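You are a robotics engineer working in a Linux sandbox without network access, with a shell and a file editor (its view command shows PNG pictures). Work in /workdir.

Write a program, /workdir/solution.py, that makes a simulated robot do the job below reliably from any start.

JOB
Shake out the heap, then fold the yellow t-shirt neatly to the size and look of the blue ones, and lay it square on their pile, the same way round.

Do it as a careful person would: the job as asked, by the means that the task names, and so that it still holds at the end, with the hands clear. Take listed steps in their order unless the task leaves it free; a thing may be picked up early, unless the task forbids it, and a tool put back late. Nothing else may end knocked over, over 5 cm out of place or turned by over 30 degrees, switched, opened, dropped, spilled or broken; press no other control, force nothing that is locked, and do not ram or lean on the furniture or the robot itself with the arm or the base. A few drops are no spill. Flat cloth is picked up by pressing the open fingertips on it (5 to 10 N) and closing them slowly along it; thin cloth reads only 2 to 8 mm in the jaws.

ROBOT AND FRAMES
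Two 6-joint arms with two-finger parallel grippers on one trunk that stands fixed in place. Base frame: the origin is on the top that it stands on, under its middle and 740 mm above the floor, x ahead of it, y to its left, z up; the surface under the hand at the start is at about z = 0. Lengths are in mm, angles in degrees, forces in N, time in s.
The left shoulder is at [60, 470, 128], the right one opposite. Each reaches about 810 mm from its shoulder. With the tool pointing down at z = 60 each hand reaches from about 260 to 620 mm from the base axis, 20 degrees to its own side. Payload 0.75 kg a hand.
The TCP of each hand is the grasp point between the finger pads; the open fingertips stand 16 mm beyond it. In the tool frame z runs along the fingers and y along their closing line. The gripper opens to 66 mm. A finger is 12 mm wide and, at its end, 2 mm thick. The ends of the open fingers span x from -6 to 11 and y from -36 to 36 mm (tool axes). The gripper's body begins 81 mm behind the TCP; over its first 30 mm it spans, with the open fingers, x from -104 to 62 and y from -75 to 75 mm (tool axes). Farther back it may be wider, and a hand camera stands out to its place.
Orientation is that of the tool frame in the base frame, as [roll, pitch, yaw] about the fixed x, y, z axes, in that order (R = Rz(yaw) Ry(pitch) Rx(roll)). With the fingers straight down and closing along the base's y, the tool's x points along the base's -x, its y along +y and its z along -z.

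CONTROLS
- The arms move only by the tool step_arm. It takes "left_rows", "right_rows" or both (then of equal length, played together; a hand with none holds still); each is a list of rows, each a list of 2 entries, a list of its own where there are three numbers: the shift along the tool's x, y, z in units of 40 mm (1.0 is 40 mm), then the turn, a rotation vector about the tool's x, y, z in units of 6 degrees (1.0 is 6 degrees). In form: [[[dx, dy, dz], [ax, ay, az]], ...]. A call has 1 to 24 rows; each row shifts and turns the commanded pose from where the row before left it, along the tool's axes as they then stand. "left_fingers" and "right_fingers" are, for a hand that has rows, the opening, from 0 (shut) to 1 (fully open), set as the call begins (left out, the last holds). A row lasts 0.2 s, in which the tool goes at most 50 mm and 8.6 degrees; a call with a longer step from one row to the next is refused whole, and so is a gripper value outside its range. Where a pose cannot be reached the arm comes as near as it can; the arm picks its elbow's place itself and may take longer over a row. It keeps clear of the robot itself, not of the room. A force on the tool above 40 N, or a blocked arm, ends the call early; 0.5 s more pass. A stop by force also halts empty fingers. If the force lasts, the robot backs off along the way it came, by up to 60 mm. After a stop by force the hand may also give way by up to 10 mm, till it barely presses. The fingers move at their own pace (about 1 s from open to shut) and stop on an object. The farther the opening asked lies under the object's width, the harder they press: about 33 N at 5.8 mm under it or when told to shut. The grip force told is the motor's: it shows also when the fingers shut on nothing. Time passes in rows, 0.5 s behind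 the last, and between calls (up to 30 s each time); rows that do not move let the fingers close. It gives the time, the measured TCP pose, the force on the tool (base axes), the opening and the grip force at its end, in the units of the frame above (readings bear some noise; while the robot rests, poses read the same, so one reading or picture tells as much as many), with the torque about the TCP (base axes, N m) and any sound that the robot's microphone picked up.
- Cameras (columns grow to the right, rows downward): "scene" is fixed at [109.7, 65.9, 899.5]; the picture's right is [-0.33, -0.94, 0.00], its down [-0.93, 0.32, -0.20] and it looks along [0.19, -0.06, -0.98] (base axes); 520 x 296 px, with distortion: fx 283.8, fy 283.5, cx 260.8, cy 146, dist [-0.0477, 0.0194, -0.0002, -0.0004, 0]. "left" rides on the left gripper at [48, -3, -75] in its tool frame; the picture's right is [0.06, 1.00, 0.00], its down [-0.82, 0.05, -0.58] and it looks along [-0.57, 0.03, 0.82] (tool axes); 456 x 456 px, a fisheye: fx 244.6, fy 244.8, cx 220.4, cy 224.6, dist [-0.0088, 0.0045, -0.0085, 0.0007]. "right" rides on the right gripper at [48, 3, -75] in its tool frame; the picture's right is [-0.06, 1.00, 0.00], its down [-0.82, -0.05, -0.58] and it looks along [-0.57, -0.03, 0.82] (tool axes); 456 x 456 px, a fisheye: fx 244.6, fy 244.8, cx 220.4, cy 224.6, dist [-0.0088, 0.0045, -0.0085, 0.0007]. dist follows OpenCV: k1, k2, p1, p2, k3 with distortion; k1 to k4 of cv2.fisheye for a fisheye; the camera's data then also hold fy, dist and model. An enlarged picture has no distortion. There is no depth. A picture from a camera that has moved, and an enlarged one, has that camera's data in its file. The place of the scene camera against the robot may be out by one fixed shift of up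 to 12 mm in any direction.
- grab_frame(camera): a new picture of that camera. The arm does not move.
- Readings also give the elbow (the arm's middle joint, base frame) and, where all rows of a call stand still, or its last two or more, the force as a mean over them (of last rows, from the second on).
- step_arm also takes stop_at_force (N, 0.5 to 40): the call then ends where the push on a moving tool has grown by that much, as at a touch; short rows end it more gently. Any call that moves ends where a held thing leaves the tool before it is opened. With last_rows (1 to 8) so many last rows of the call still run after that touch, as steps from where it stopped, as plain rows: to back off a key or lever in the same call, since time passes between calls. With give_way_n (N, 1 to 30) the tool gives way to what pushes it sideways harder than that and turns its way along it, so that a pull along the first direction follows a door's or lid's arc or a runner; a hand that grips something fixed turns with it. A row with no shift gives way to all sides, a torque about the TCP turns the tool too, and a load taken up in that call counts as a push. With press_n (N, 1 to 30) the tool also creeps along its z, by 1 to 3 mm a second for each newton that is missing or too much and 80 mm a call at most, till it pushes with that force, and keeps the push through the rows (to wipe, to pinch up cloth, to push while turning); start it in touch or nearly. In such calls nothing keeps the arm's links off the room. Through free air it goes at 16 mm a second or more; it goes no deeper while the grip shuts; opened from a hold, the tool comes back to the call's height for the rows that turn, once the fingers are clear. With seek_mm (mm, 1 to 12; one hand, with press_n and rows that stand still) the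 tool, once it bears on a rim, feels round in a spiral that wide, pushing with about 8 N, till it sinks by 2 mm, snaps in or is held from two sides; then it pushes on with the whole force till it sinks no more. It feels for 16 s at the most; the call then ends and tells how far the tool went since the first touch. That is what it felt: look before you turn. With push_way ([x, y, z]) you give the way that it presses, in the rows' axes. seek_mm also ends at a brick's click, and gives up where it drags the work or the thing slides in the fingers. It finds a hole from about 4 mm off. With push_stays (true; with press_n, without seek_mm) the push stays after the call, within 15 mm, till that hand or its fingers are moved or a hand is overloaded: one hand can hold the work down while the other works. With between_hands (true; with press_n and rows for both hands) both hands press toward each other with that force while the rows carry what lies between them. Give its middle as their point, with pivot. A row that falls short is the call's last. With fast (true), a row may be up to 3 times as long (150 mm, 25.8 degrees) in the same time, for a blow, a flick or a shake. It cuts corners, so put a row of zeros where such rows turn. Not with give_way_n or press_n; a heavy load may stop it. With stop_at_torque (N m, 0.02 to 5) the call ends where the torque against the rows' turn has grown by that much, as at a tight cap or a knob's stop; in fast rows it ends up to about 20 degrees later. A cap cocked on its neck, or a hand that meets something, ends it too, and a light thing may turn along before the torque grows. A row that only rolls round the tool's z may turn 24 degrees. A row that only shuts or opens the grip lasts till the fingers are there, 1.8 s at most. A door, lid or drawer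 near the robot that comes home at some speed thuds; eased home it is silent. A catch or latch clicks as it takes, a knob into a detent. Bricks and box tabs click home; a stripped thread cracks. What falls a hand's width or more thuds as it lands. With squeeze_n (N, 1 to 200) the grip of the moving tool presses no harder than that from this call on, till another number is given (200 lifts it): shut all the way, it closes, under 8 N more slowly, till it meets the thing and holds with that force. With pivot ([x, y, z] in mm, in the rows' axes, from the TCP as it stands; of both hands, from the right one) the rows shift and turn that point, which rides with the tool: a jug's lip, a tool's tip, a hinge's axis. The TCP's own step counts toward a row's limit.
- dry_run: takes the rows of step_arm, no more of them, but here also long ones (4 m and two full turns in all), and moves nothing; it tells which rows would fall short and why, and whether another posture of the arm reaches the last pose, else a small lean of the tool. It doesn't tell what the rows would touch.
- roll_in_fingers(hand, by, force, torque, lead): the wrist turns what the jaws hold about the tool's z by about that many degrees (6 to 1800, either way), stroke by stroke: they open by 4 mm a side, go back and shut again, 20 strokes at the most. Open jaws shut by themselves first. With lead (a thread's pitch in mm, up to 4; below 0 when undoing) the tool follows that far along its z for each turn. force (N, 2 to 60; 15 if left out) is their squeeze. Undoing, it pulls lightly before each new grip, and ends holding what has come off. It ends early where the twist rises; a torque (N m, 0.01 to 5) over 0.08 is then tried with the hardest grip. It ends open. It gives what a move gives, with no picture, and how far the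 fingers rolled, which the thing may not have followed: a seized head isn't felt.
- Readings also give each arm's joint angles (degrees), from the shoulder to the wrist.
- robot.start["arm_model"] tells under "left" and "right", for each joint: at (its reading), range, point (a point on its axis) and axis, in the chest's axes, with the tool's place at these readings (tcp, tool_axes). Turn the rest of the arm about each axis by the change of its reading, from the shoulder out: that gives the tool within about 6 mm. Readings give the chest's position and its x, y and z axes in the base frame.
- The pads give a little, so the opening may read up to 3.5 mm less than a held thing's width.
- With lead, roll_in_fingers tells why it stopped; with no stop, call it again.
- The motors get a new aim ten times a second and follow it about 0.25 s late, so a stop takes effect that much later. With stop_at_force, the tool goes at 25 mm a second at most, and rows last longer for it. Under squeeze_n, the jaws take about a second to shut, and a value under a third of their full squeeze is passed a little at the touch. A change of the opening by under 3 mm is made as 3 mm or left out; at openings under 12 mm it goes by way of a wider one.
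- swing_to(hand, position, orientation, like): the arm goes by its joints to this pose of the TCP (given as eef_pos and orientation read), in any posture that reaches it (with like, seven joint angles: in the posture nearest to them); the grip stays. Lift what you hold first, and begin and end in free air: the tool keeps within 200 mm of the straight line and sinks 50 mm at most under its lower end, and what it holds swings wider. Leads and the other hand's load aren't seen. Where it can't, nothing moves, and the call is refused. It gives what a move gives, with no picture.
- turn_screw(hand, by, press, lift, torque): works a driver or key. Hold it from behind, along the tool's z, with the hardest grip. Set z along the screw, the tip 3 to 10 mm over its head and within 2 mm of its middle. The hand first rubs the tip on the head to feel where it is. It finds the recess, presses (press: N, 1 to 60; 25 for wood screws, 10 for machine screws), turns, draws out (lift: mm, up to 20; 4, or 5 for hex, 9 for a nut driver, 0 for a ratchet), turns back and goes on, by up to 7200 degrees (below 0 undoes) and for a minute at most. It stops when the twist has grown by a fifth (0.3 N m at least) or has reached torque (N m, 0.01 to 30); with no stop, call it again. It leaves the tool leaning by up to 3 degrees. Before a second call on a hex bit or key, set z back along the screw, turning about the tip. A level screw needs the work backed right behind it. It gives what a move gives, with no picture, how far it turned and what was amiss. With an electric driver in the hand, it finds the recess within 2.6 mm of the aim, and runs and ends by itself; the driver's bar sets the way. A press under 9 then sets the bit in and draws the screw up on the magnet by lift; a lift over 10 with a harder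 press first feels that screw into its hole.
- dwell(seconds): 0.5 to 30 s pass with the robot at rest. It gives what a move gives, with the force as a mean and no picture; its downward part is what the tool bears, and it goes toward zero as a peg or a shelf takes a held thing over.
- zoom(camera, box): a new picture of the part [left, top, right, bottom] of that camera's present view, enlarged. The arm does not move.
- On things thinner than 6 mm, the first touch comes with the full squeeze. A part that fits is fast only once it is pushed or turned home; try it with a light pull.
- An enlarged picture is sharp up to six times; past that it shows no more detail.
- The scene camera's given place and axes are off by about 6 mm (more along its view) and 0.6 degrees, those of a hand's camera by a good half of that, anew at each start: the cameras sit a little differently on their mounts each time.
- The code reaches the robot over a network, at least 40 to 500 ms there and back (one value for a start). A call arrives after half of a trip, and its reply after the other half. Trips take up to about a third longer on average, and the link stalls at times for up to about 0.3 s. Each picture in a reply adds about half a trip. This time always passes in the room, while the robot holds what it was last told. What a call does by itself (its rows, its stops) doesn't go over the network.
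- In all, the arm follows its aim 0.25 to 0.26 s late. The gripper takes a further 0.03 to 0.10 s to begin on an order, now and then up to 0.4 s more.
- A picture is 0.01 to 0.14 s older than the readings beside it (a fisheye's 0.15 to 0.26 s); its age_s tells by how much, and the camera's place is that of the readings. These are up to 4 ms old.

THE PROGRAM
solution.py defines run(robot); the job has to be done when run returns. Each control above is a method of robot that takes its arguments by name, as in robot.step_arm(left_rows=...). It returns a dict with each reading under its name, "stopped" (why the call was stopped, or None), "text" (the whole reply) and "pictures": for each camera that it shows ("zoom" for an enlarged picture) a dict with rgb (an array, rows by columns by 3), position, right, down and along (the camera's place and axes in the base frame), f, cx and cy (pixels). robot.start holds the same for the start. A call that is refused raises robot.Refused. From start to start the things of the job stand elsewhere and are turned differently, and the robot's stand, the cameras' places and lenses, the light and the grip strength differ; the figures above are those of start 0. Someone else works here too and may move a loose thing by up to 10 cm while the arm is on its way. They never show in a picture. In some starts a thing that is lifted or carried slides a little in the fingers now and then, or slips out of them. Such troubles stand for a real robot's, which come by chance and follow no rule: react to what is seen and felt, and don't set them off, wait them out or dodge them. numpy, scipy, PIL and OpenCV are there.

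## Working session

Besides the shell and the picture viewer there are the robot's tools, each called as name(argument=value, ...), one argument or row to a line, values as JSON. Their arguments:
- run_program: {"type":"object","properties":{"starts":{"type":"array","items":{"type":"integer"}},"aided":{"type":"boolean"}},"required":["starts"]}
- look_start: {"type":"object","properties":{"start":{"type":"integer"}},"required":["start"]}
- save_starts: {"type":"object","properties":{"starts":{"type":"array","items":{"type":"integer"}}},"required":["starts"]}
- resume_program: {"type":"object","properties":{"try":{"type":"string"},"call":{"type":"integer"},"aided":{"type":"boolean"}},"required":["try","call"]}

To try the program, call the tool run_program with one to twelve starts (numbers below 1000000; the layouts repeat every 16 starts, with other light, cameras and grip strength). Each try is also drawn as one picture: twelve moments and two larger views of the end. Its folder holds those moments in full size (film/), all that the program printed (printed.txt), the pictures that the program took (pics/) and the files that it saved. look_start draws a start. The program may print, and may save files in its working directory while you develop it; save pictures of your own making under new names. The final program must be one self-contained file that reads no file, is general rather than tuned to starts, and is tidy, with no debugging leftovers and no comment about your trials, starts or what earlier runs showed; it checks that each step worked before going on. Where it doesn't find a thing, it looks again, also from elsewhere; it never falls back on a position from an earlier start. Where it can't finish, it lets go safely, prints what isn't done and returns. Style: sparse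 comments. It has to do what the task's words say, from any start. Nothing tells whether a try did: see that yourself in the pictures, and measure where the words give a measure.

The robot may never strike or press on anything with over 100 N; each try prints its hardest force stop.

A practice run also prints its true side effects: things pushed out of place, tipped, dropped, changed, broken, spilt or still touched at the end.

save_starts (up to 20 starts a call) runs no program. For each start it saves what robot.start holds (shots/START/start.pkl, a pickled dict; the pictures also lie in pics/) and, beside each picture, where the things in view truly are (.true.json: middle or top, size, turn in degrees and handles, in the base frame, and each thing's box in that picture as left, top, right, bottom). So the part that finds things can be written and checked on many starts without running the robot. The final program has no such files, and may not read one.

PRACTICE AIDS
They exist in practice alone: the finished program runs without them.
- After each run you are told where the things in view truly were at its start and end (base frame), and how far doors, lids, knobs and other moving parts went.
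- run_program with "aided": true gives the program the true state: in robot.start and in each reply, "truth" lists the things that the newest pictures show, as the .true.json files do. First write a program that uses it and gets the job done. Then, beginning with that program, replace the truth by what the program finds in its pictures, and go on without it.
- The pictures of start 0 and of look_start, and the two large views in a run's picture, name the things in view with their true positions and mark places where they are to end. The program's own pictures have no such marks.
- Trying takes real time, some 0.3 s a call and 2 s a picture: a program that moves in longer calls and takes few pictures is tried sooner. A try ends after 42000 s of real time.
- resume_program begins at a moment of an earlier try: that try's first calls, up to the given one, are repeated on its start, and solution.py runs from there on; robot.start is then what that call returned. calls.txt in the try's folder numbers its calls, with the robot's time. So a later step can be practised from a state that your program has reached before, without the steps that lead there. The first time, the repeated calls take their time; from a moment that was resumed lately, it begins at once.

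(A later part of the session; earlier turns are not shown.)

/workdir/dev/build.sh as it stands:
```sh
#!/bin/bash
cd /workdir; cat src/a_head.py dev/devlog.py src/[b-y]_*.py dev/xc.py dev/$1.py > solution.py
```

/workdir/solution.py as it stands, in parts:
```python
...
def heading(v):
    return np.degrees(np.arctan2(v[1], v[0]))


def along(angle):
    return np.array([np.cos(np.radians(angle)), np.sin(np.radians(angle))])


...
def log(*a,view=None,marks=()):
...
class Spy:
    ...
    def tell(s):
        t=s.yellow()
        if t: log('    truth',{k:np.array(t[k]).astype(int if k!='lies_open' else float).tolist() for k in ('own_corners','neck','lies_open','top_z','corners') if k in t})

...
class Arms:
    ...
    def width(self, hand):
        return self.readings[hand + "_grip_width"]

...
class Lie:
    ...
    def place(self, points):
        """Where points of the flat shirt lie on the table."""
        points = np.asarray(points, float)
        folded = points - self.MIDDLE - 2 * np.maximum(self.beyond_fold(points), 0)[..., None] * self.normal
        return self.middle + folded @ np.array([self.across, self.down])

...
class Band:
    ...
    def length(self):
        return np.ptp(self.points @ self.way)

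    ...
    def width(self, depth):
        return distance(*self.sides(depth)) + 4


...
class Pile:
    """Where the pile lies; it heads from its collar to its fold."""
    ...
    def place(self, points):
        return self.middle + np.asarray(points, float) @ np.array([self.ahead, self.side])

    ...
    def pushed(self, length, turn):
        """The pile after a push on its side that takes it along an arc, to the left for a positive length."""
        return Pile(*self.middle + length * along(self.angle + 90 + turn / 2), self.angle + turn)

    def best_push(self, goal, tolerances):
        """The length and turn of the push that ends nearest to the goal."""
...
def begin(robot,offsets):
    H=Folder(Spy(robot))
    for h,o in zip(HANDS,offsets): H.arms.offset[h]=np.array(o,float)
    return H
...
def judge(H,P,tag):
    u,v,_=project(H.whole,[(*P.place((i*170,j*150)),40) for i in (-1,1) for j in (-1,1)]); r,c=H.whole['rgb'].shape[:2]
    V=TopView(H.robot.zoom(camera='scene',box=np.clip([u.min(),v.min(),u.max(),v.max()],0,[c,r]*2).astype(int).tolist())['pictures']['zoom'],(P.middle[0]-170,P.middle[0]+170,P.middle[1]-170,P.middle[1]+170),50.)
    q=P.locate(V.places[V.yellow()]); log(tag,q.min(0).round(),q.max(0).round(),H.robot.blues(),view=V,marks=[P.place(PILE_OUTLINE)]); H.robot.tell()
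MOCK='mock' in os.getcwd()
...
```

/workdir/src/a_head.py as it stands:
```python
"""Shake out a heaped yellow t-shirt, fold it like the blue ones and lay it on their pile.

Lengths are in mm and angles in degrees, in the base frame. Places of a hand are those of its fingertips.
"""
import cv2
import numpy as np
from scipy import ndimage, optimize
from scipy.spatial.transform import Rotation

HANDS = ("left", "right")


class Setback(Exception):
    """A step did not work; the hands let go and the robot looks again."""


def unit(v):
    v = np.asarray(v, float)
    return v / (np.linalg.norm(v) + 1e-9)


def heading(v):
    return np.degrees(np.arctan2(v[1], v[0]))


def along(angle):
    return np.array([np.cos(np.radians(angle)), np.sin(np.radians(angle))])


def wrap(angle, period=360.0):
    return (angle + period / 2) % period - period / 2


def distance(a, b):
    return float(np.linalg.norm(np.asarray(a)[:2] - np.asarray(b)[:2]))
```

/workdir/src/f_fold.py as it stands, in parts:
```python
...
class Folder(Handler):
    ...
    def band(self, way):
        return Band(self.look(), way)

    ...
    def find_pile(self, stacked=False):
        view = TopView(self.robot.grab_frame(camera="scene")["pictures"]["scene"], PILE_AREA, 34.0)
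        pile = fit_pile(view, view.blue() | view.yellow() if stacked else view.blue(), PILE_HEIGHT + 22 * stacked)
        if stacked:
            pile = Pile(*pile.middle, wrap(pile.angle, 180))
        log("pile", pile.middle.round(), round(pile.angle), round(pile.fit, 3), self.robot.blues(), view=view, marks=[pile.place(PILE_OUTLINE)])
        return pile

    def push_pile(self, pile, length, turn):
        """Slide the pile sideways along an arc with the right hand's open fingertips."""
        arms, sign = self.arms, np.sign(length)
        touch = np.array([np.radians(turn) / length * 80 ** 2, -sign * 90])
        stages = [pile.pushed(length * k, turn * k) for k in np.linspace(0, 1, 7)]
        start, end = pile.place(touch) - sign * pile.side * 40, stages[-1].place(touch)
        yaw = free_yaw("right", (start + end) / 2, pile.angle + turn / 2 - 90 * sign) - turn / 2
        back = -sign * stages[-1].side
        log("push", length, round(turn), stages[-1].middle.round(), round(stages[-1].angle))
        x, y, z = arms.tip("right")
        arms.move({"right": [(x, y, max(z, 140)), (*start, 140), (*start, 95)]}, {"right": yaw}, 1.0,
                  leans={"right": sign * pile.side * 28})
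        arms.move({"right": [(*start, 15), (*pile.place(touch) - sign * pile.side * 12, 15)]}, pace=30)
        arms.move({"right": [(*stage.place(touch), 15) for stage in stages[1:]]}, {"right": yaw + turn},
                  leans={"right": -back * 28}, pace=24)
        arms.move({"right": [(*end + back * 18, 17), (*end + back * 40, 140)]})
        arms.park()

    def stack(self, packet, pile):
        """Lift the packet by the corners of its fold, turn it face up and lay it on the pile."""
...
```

View /workdir/runs/028_start12/film.png

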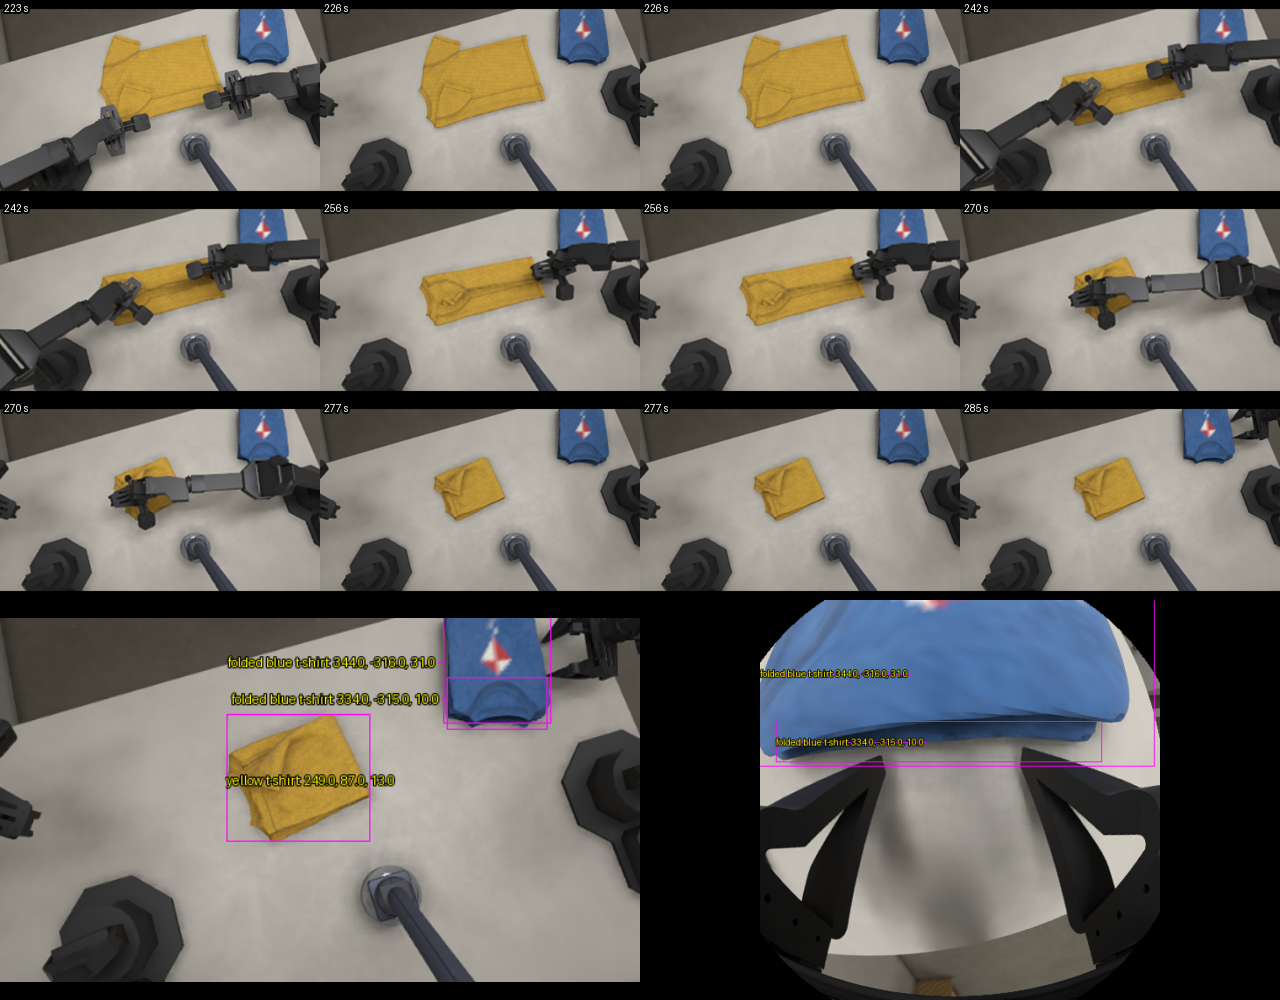

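View /workdir/tmp/m.png

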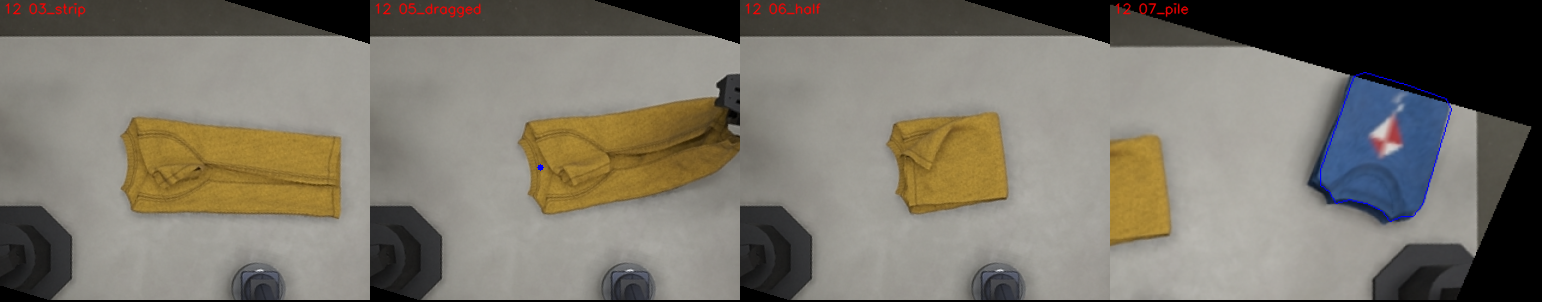

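```bash
cd /workdir; cat runs/028_start12/calls.txt | tail -35 | cut -c1-200; grep -n -A6 'push' runs/027_start12/log.txt runs/026_start12/log.txt | cut -c1-220
```

```text
107 219.8 s step_arm
108 221.5 s step_arm
109 223.1 s step_arm
110 225.9 s step_arm
111 226.3 s grab_frame
112 226.8 s zoom
113 230.7 s step_arm
114 231.1 s grab_frame
115 231.7 s grab_frame
116 233.2 s step_arm
117 234.8 s step_arm
118 236.3 s step_arm
119 238.1 s step_arm
120 241.6 s step_arm
121 243.3 s step_arm
122 244.8 s step_arm
123 248.6 s step_arm
124 248.9 s zoom
125 253.8 s step_arm
126 254.2 s grab_frame
127 255.7 s step_arm
128 257.3 s step_arm
129 258.8 s step_arm
130 260.7 s step_arm
131 263.0 s step_arm
132 263.4 s zoom
133 267.2 s step_arm
134 268.9 s step_arm
135 270.4 s step_arm
136 275.7 s step_arm
137 276.1 s zoom
138 276.7 s grab_frame
139 281.5 s step_arm
140 283.2 s step_arm
141 285.0 s step_arm
```

```bash
cd /workdir; python3 - <<'E'
import re
p='src/f_fold.py'; s=open(p).read()
s=s.replace('''[(*start, 15), (*pile.place(touch) - sign * pile.side * 12, 15)]''','''[(*start, 9), (*pile.place(touch) - sign * pile.side * 12, 6)]''')
s=s.replace('''[(*stage.place(touch), 15) for''','''[(*stage.place(touch), 6) for''')
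s=s.replace('''(*end + back * 18, 17)''','''(*end + back * 18, 10)''')
open(p,'w').write(s)
E
cat > dev/x13.py <<'E'
def run(robot):
    H=begin(robot,[(2,1,3.9),(7,-3,2.6)]); A=H.arms
    K=H.band(along(-83)); log('half',K.length(),[round(K.width(t)) for t in (70,190)],heading(K.way),view=H.scene); H.robot.tell()
    home=H.find_pile(); goal=Pile(290,K.points[:,1].min()-125,8); push=home.best_push(goal,(45,8,14)); H.push_pile(home,*push)
    P=home.pushed(*push) if MOCK else H.find_pile(); H.stack(K,P); judge(H,P,'laid')
    for part in (.55,1):
        if not MOCK: P=H.find_pile(True)
        l,t=P.best_push(home,(30,30,18)); H.push_pile(P,l*part,t*part); P=P.pushed(l*part,t*part)
    H.find_pile(True); judge(H,home,'end')
E
dev/build.sh x13; python3 -m py_compile solution.py
```

```text
(no output)
```

resume_program(
  try="runs/028_start12",
  call=137,
  aided=true,
)

```text
start 12: the program ran to its end; ended at 355 s after 42 calls; force stops 0; side effects: none; picture: runs/029_start12/film.png
truly, at the start (base frame, mm): yellow t-shirt middle [224.0, 17.0, 32.0], its own corners (two of the hem, then the upper outer ends) [[220.0, 96.0, 1.0], [228.0, 24.0, 1.0], [126.0, -32.0, 1.0], [301.0, 72.0, 1.0]], the middle of its top edge [202.0, -67.0, 5.0], 21% lying open; folded blue t-shirt middle [323.0, -369.0, 31.0], turned 72.0 degrees; folded blue t-shirt middle [313.0, -370.0, 10.0], turned 69.0 degrees
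truly, at the end (base frame, mm): yellow t-shirt middle [326.0, -401.0, 57.0], its own corners (two of the hem, then the upper outer ends) [[220.0, -425.0, 44.0], [313.0, -301.0, 45.0], [271.0, -421.0, 66.0], [282.0, -364.0, 52.0]], the middle of its top edge [208.0, -365.0, 39.0], 30% lying open; folded blue t-shirt middle [324.0, -390.0, 31.0], turned 73.0 degrees; folded blue t-shirt middle [315.0, -389.0, 10.0], turned 72.0 degrees
```

```bash
cd /workdir; cat runs/029_start12/log.txt; python3 dev/vs.py 29 all 'half|pile|grip|hang|down|laid|end' 300
```

```text
<v01> half 226.39845855544033 [186, 175] -82.80683955360004
    truth {'own_corners': [[244, 185, 4], [220, 168, 6], [292, 117, 8], [211, 120, 10]], 'neck': [243, 197, 2], 'lies_open': 0.26, 'top_z': 49, 'corners': [[346, 5, 15], [326, 205, 2], [151, 173, 5], [175, -19, 10]]}
<v02> pile [ 315. -381.] -19 0.962 [([323.0, -369.0, 31.0], -18.0), ([313.0, -370.0, 10.0], -21.0)]
push 230 32 [ 325. -151.] 14
  [4 t=282.8 +3] 18r  R[ 299 -520  116] F[0 0 3] w66.0 g0.1 
  [5 t=284.5 +1] 4r  R[ 308 -496   28] F[0 0 2] w66.0 g0.1 
  [6 t=287.6 +6] 11r  R[ 371 -250   23] F[-5 -2  0] w66.0 g0.1 
  [7 t=289.3 +2] 4r  R[ 381 -286  148] F[ 0  0 -3] w66.0 g0.0 
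  [8 t=293.1 +3] 14r  R[ 284 -501  229] F[4 1 1] w66.0 g0.0 
<v03> pile [ 329. -155.] 9 0.964 [([336.0, -146.0, 31.0], 9.0), ([324.0, -156.0, 10.0], 7.0)]
  [10 t=297.4 +3] 14r  L[220 -16  59] F[ 0 -1  2] w45.8 g0.0 R[359  -7  54] F[-9 -9  0] w46.0 g0.1 
<v04> sight left [192. -17.] [ 6. -2.] 0.985 [2.  1.  3.9]
<v05> sight right [321.  -1.] [8. 4.] 0.989 [ 7.  -3.   2.6]
  [13 t=300.0 +10] 3r  L[179 -19  29] F[ 1 -1  2] w45.8 g0.0 R[332  -8  25] F[ 8 10  5] w45.5 g0.0 
  [14 t=301.7 +26] 4r P L[179 -18  24] F[-2 -5  9] w45.1 g0.0 R[331  -8  23] F[6 7 4] w45.6 g0.0 
  [15 t=303.3 +25] 3r P L[179 -18  24] F[-1 -3  8] w45.5 g0.0 R[331  -7  22] F[7 7 6] w45.6 g0.0 
  [16 t=305.2 +32] 5r P L[178   4  21] F[ 1 -9  4] w4.8 g32.5 R[330  12  23] F[4 2 7] w5.2 g32.8 
  [19 t=308.9 +42] 8r  L[176  64 278] F[ 0  0 -3] w4.7 g33.2 R[315  66 261] F[ 2  2 -2] w5.0 g33.2 
  [20 t=313.0 +47] 16r  L[197 -96 286] F[-1  2 -1] w4.2 g33.1 R[ 218 -252  283] F[3 3 3] w4.1 g32.9 
<v08> hang
    truth {'own_corners': [[231, -237, 74], [216, -120, 93], [209, -224, 144], [208, -169, 109]], 'neck': [204, -192, 58], 'lies_open': 0.1, 'top_z': 289, 'corners': [[265, -246, 92], [264, -99, 113], [184, -105, 227], [189, -284, 70]]}
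  [22 t=316.8 +50] 12r  L[396 -62  77] F[ 0 -2  4] w4.2 g32.8 R[ 416 -215   71] F[-6 -2  4] w4.2 g33.6 
<v09> down
    truth {'own_corners': [[259, -229, 45], [282, -75, 45], [299, -200, 66], [283, -146, 52]], 'neck': [218, -179, 37], 'lies_open': 0.28, 'top_z': 81, 'corners': [[422, -222, 56], [407, -58, 56], [217, -98, 42], [237, -272, 39]]}
  [24 t=323.6 +80] 2r  L[396 -61  74] F[-3  4  1] w30.1 g0.1 R[ 418 -215   70] F[-3 -1  3] w29.1 g0.0 
  [25 t=325.1 +17] 3r  L[426 -53 101] F[ 1 -1 -3] w30.2 g0.0 R[ 450 -210  104] F[-1 -1 -5] w29.1 g0.0 
  [26 t=326.6 +2] 3r  L[392  31 168] F[ 5 -6  2] w30.2 g0.0 R[ 416 -297  168] F[7 2 0] w29.1 g0.0 
  [27 t=330.3 +3] 14r  L[265 504 188] F[ 4 -1  2] w30.2 g0.0 R[ 268 -502  224] F[4 1 2] w29.1 g0.1 
<v10> laid [-131. -116.] [119. 102.] [([333.0, -150.0, 31.0], 11.0), ([322.0, -160.0, 10.0], 8.0)]
    truth {'own_corners': [[258, -230, 44], [282, -76, 45], [301, -201, 67], [283, -146, 52]], 'neck': [219, -182, 40], 'lies_open': 0.3, 'top_z': 80, 'corners': [[444, -216, 62], [422, -59, 52], [219, -100, 42], [239, -274, 39]]}
<v11> pile [ 324. -171.] 11 0.0 [([333.0, -150.0, 31.0], 11.0), ([322.0, -160.0, 10.0], 8.0)]
push -115.50000000000001 -16 [ 330. -287.] -5
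  [30 t=335.1 +3] 12r  R[309 -35 106] F[ -4 -11  -1] w66.0 g0.1 
  [31 t=336.8 +3] 4r  R[303 -55  21] F[2 8 7] w66.0 g0.0 
  [32 t=338.9 +21] 6r  R[ 346 -189   20] F[4 6 2] w66.0 g0.0 
  [33 t=340.6 +9] 4r  R[ 352 -156  142] F[ 1  0 -4] w66.0 g0.0 
  [34 t=343.2 +2] 9r  R[ 266 -502  224] F[ 0  0 -3] w66.0 g0.0 
<v12> pile [ 327. -313.] -2 0.0 [([342.0, -290.0, 31.0], -2.0), ([332.0, -289.0, 10.0], -5.0)]
push -70 -17 [ 314. -381.] -19
  [36 t=346.6 +2] 9r  R[ 354 -182  112] F[-1  0  2] w66.0 g0.0 
  [37 t=348.3 +5] 4r  R[ 353 -204   21] F[3 7 7] w66.0 g0.1 
  [38 t=349.9 +15] 4r  R[ 363 -297   21] F[5 6 6] w66.0 g0.0 
  [39 t=351.7 +8] 4r  R[ 380 -268  145] F[ 1  0 -4] w66.0 g0.1 
  [40 t=354.1 +2] 7r  R[ 268 -506  227] F[3 0 2] w66.0 g0.0 
<v13> pile [ 306. -412.] -16 0.0 [([324.0, -390.0, 31.0], -17.0), ([315.0, -389.0, 10.0], -18.0)]
<v14> end [-126. -132.] [96. 87.] [([324.0, -390.0, 31.0], -17.0), ([315.0, -389.0, 10.0], -18.0)]
    truth {'own_corners': [[220, -425, 44], [313, -301, 45], [271, -421, 66], [282, -364, 52]], 'neck': [208, -365, 39], 'lies_open': 0.3, 'top_z': 80, 'corners': [[446, -353, 52], [217, -309, 34], [183, -457, 37], [391, -501, 63]]}
(906, 1904, 3)
```

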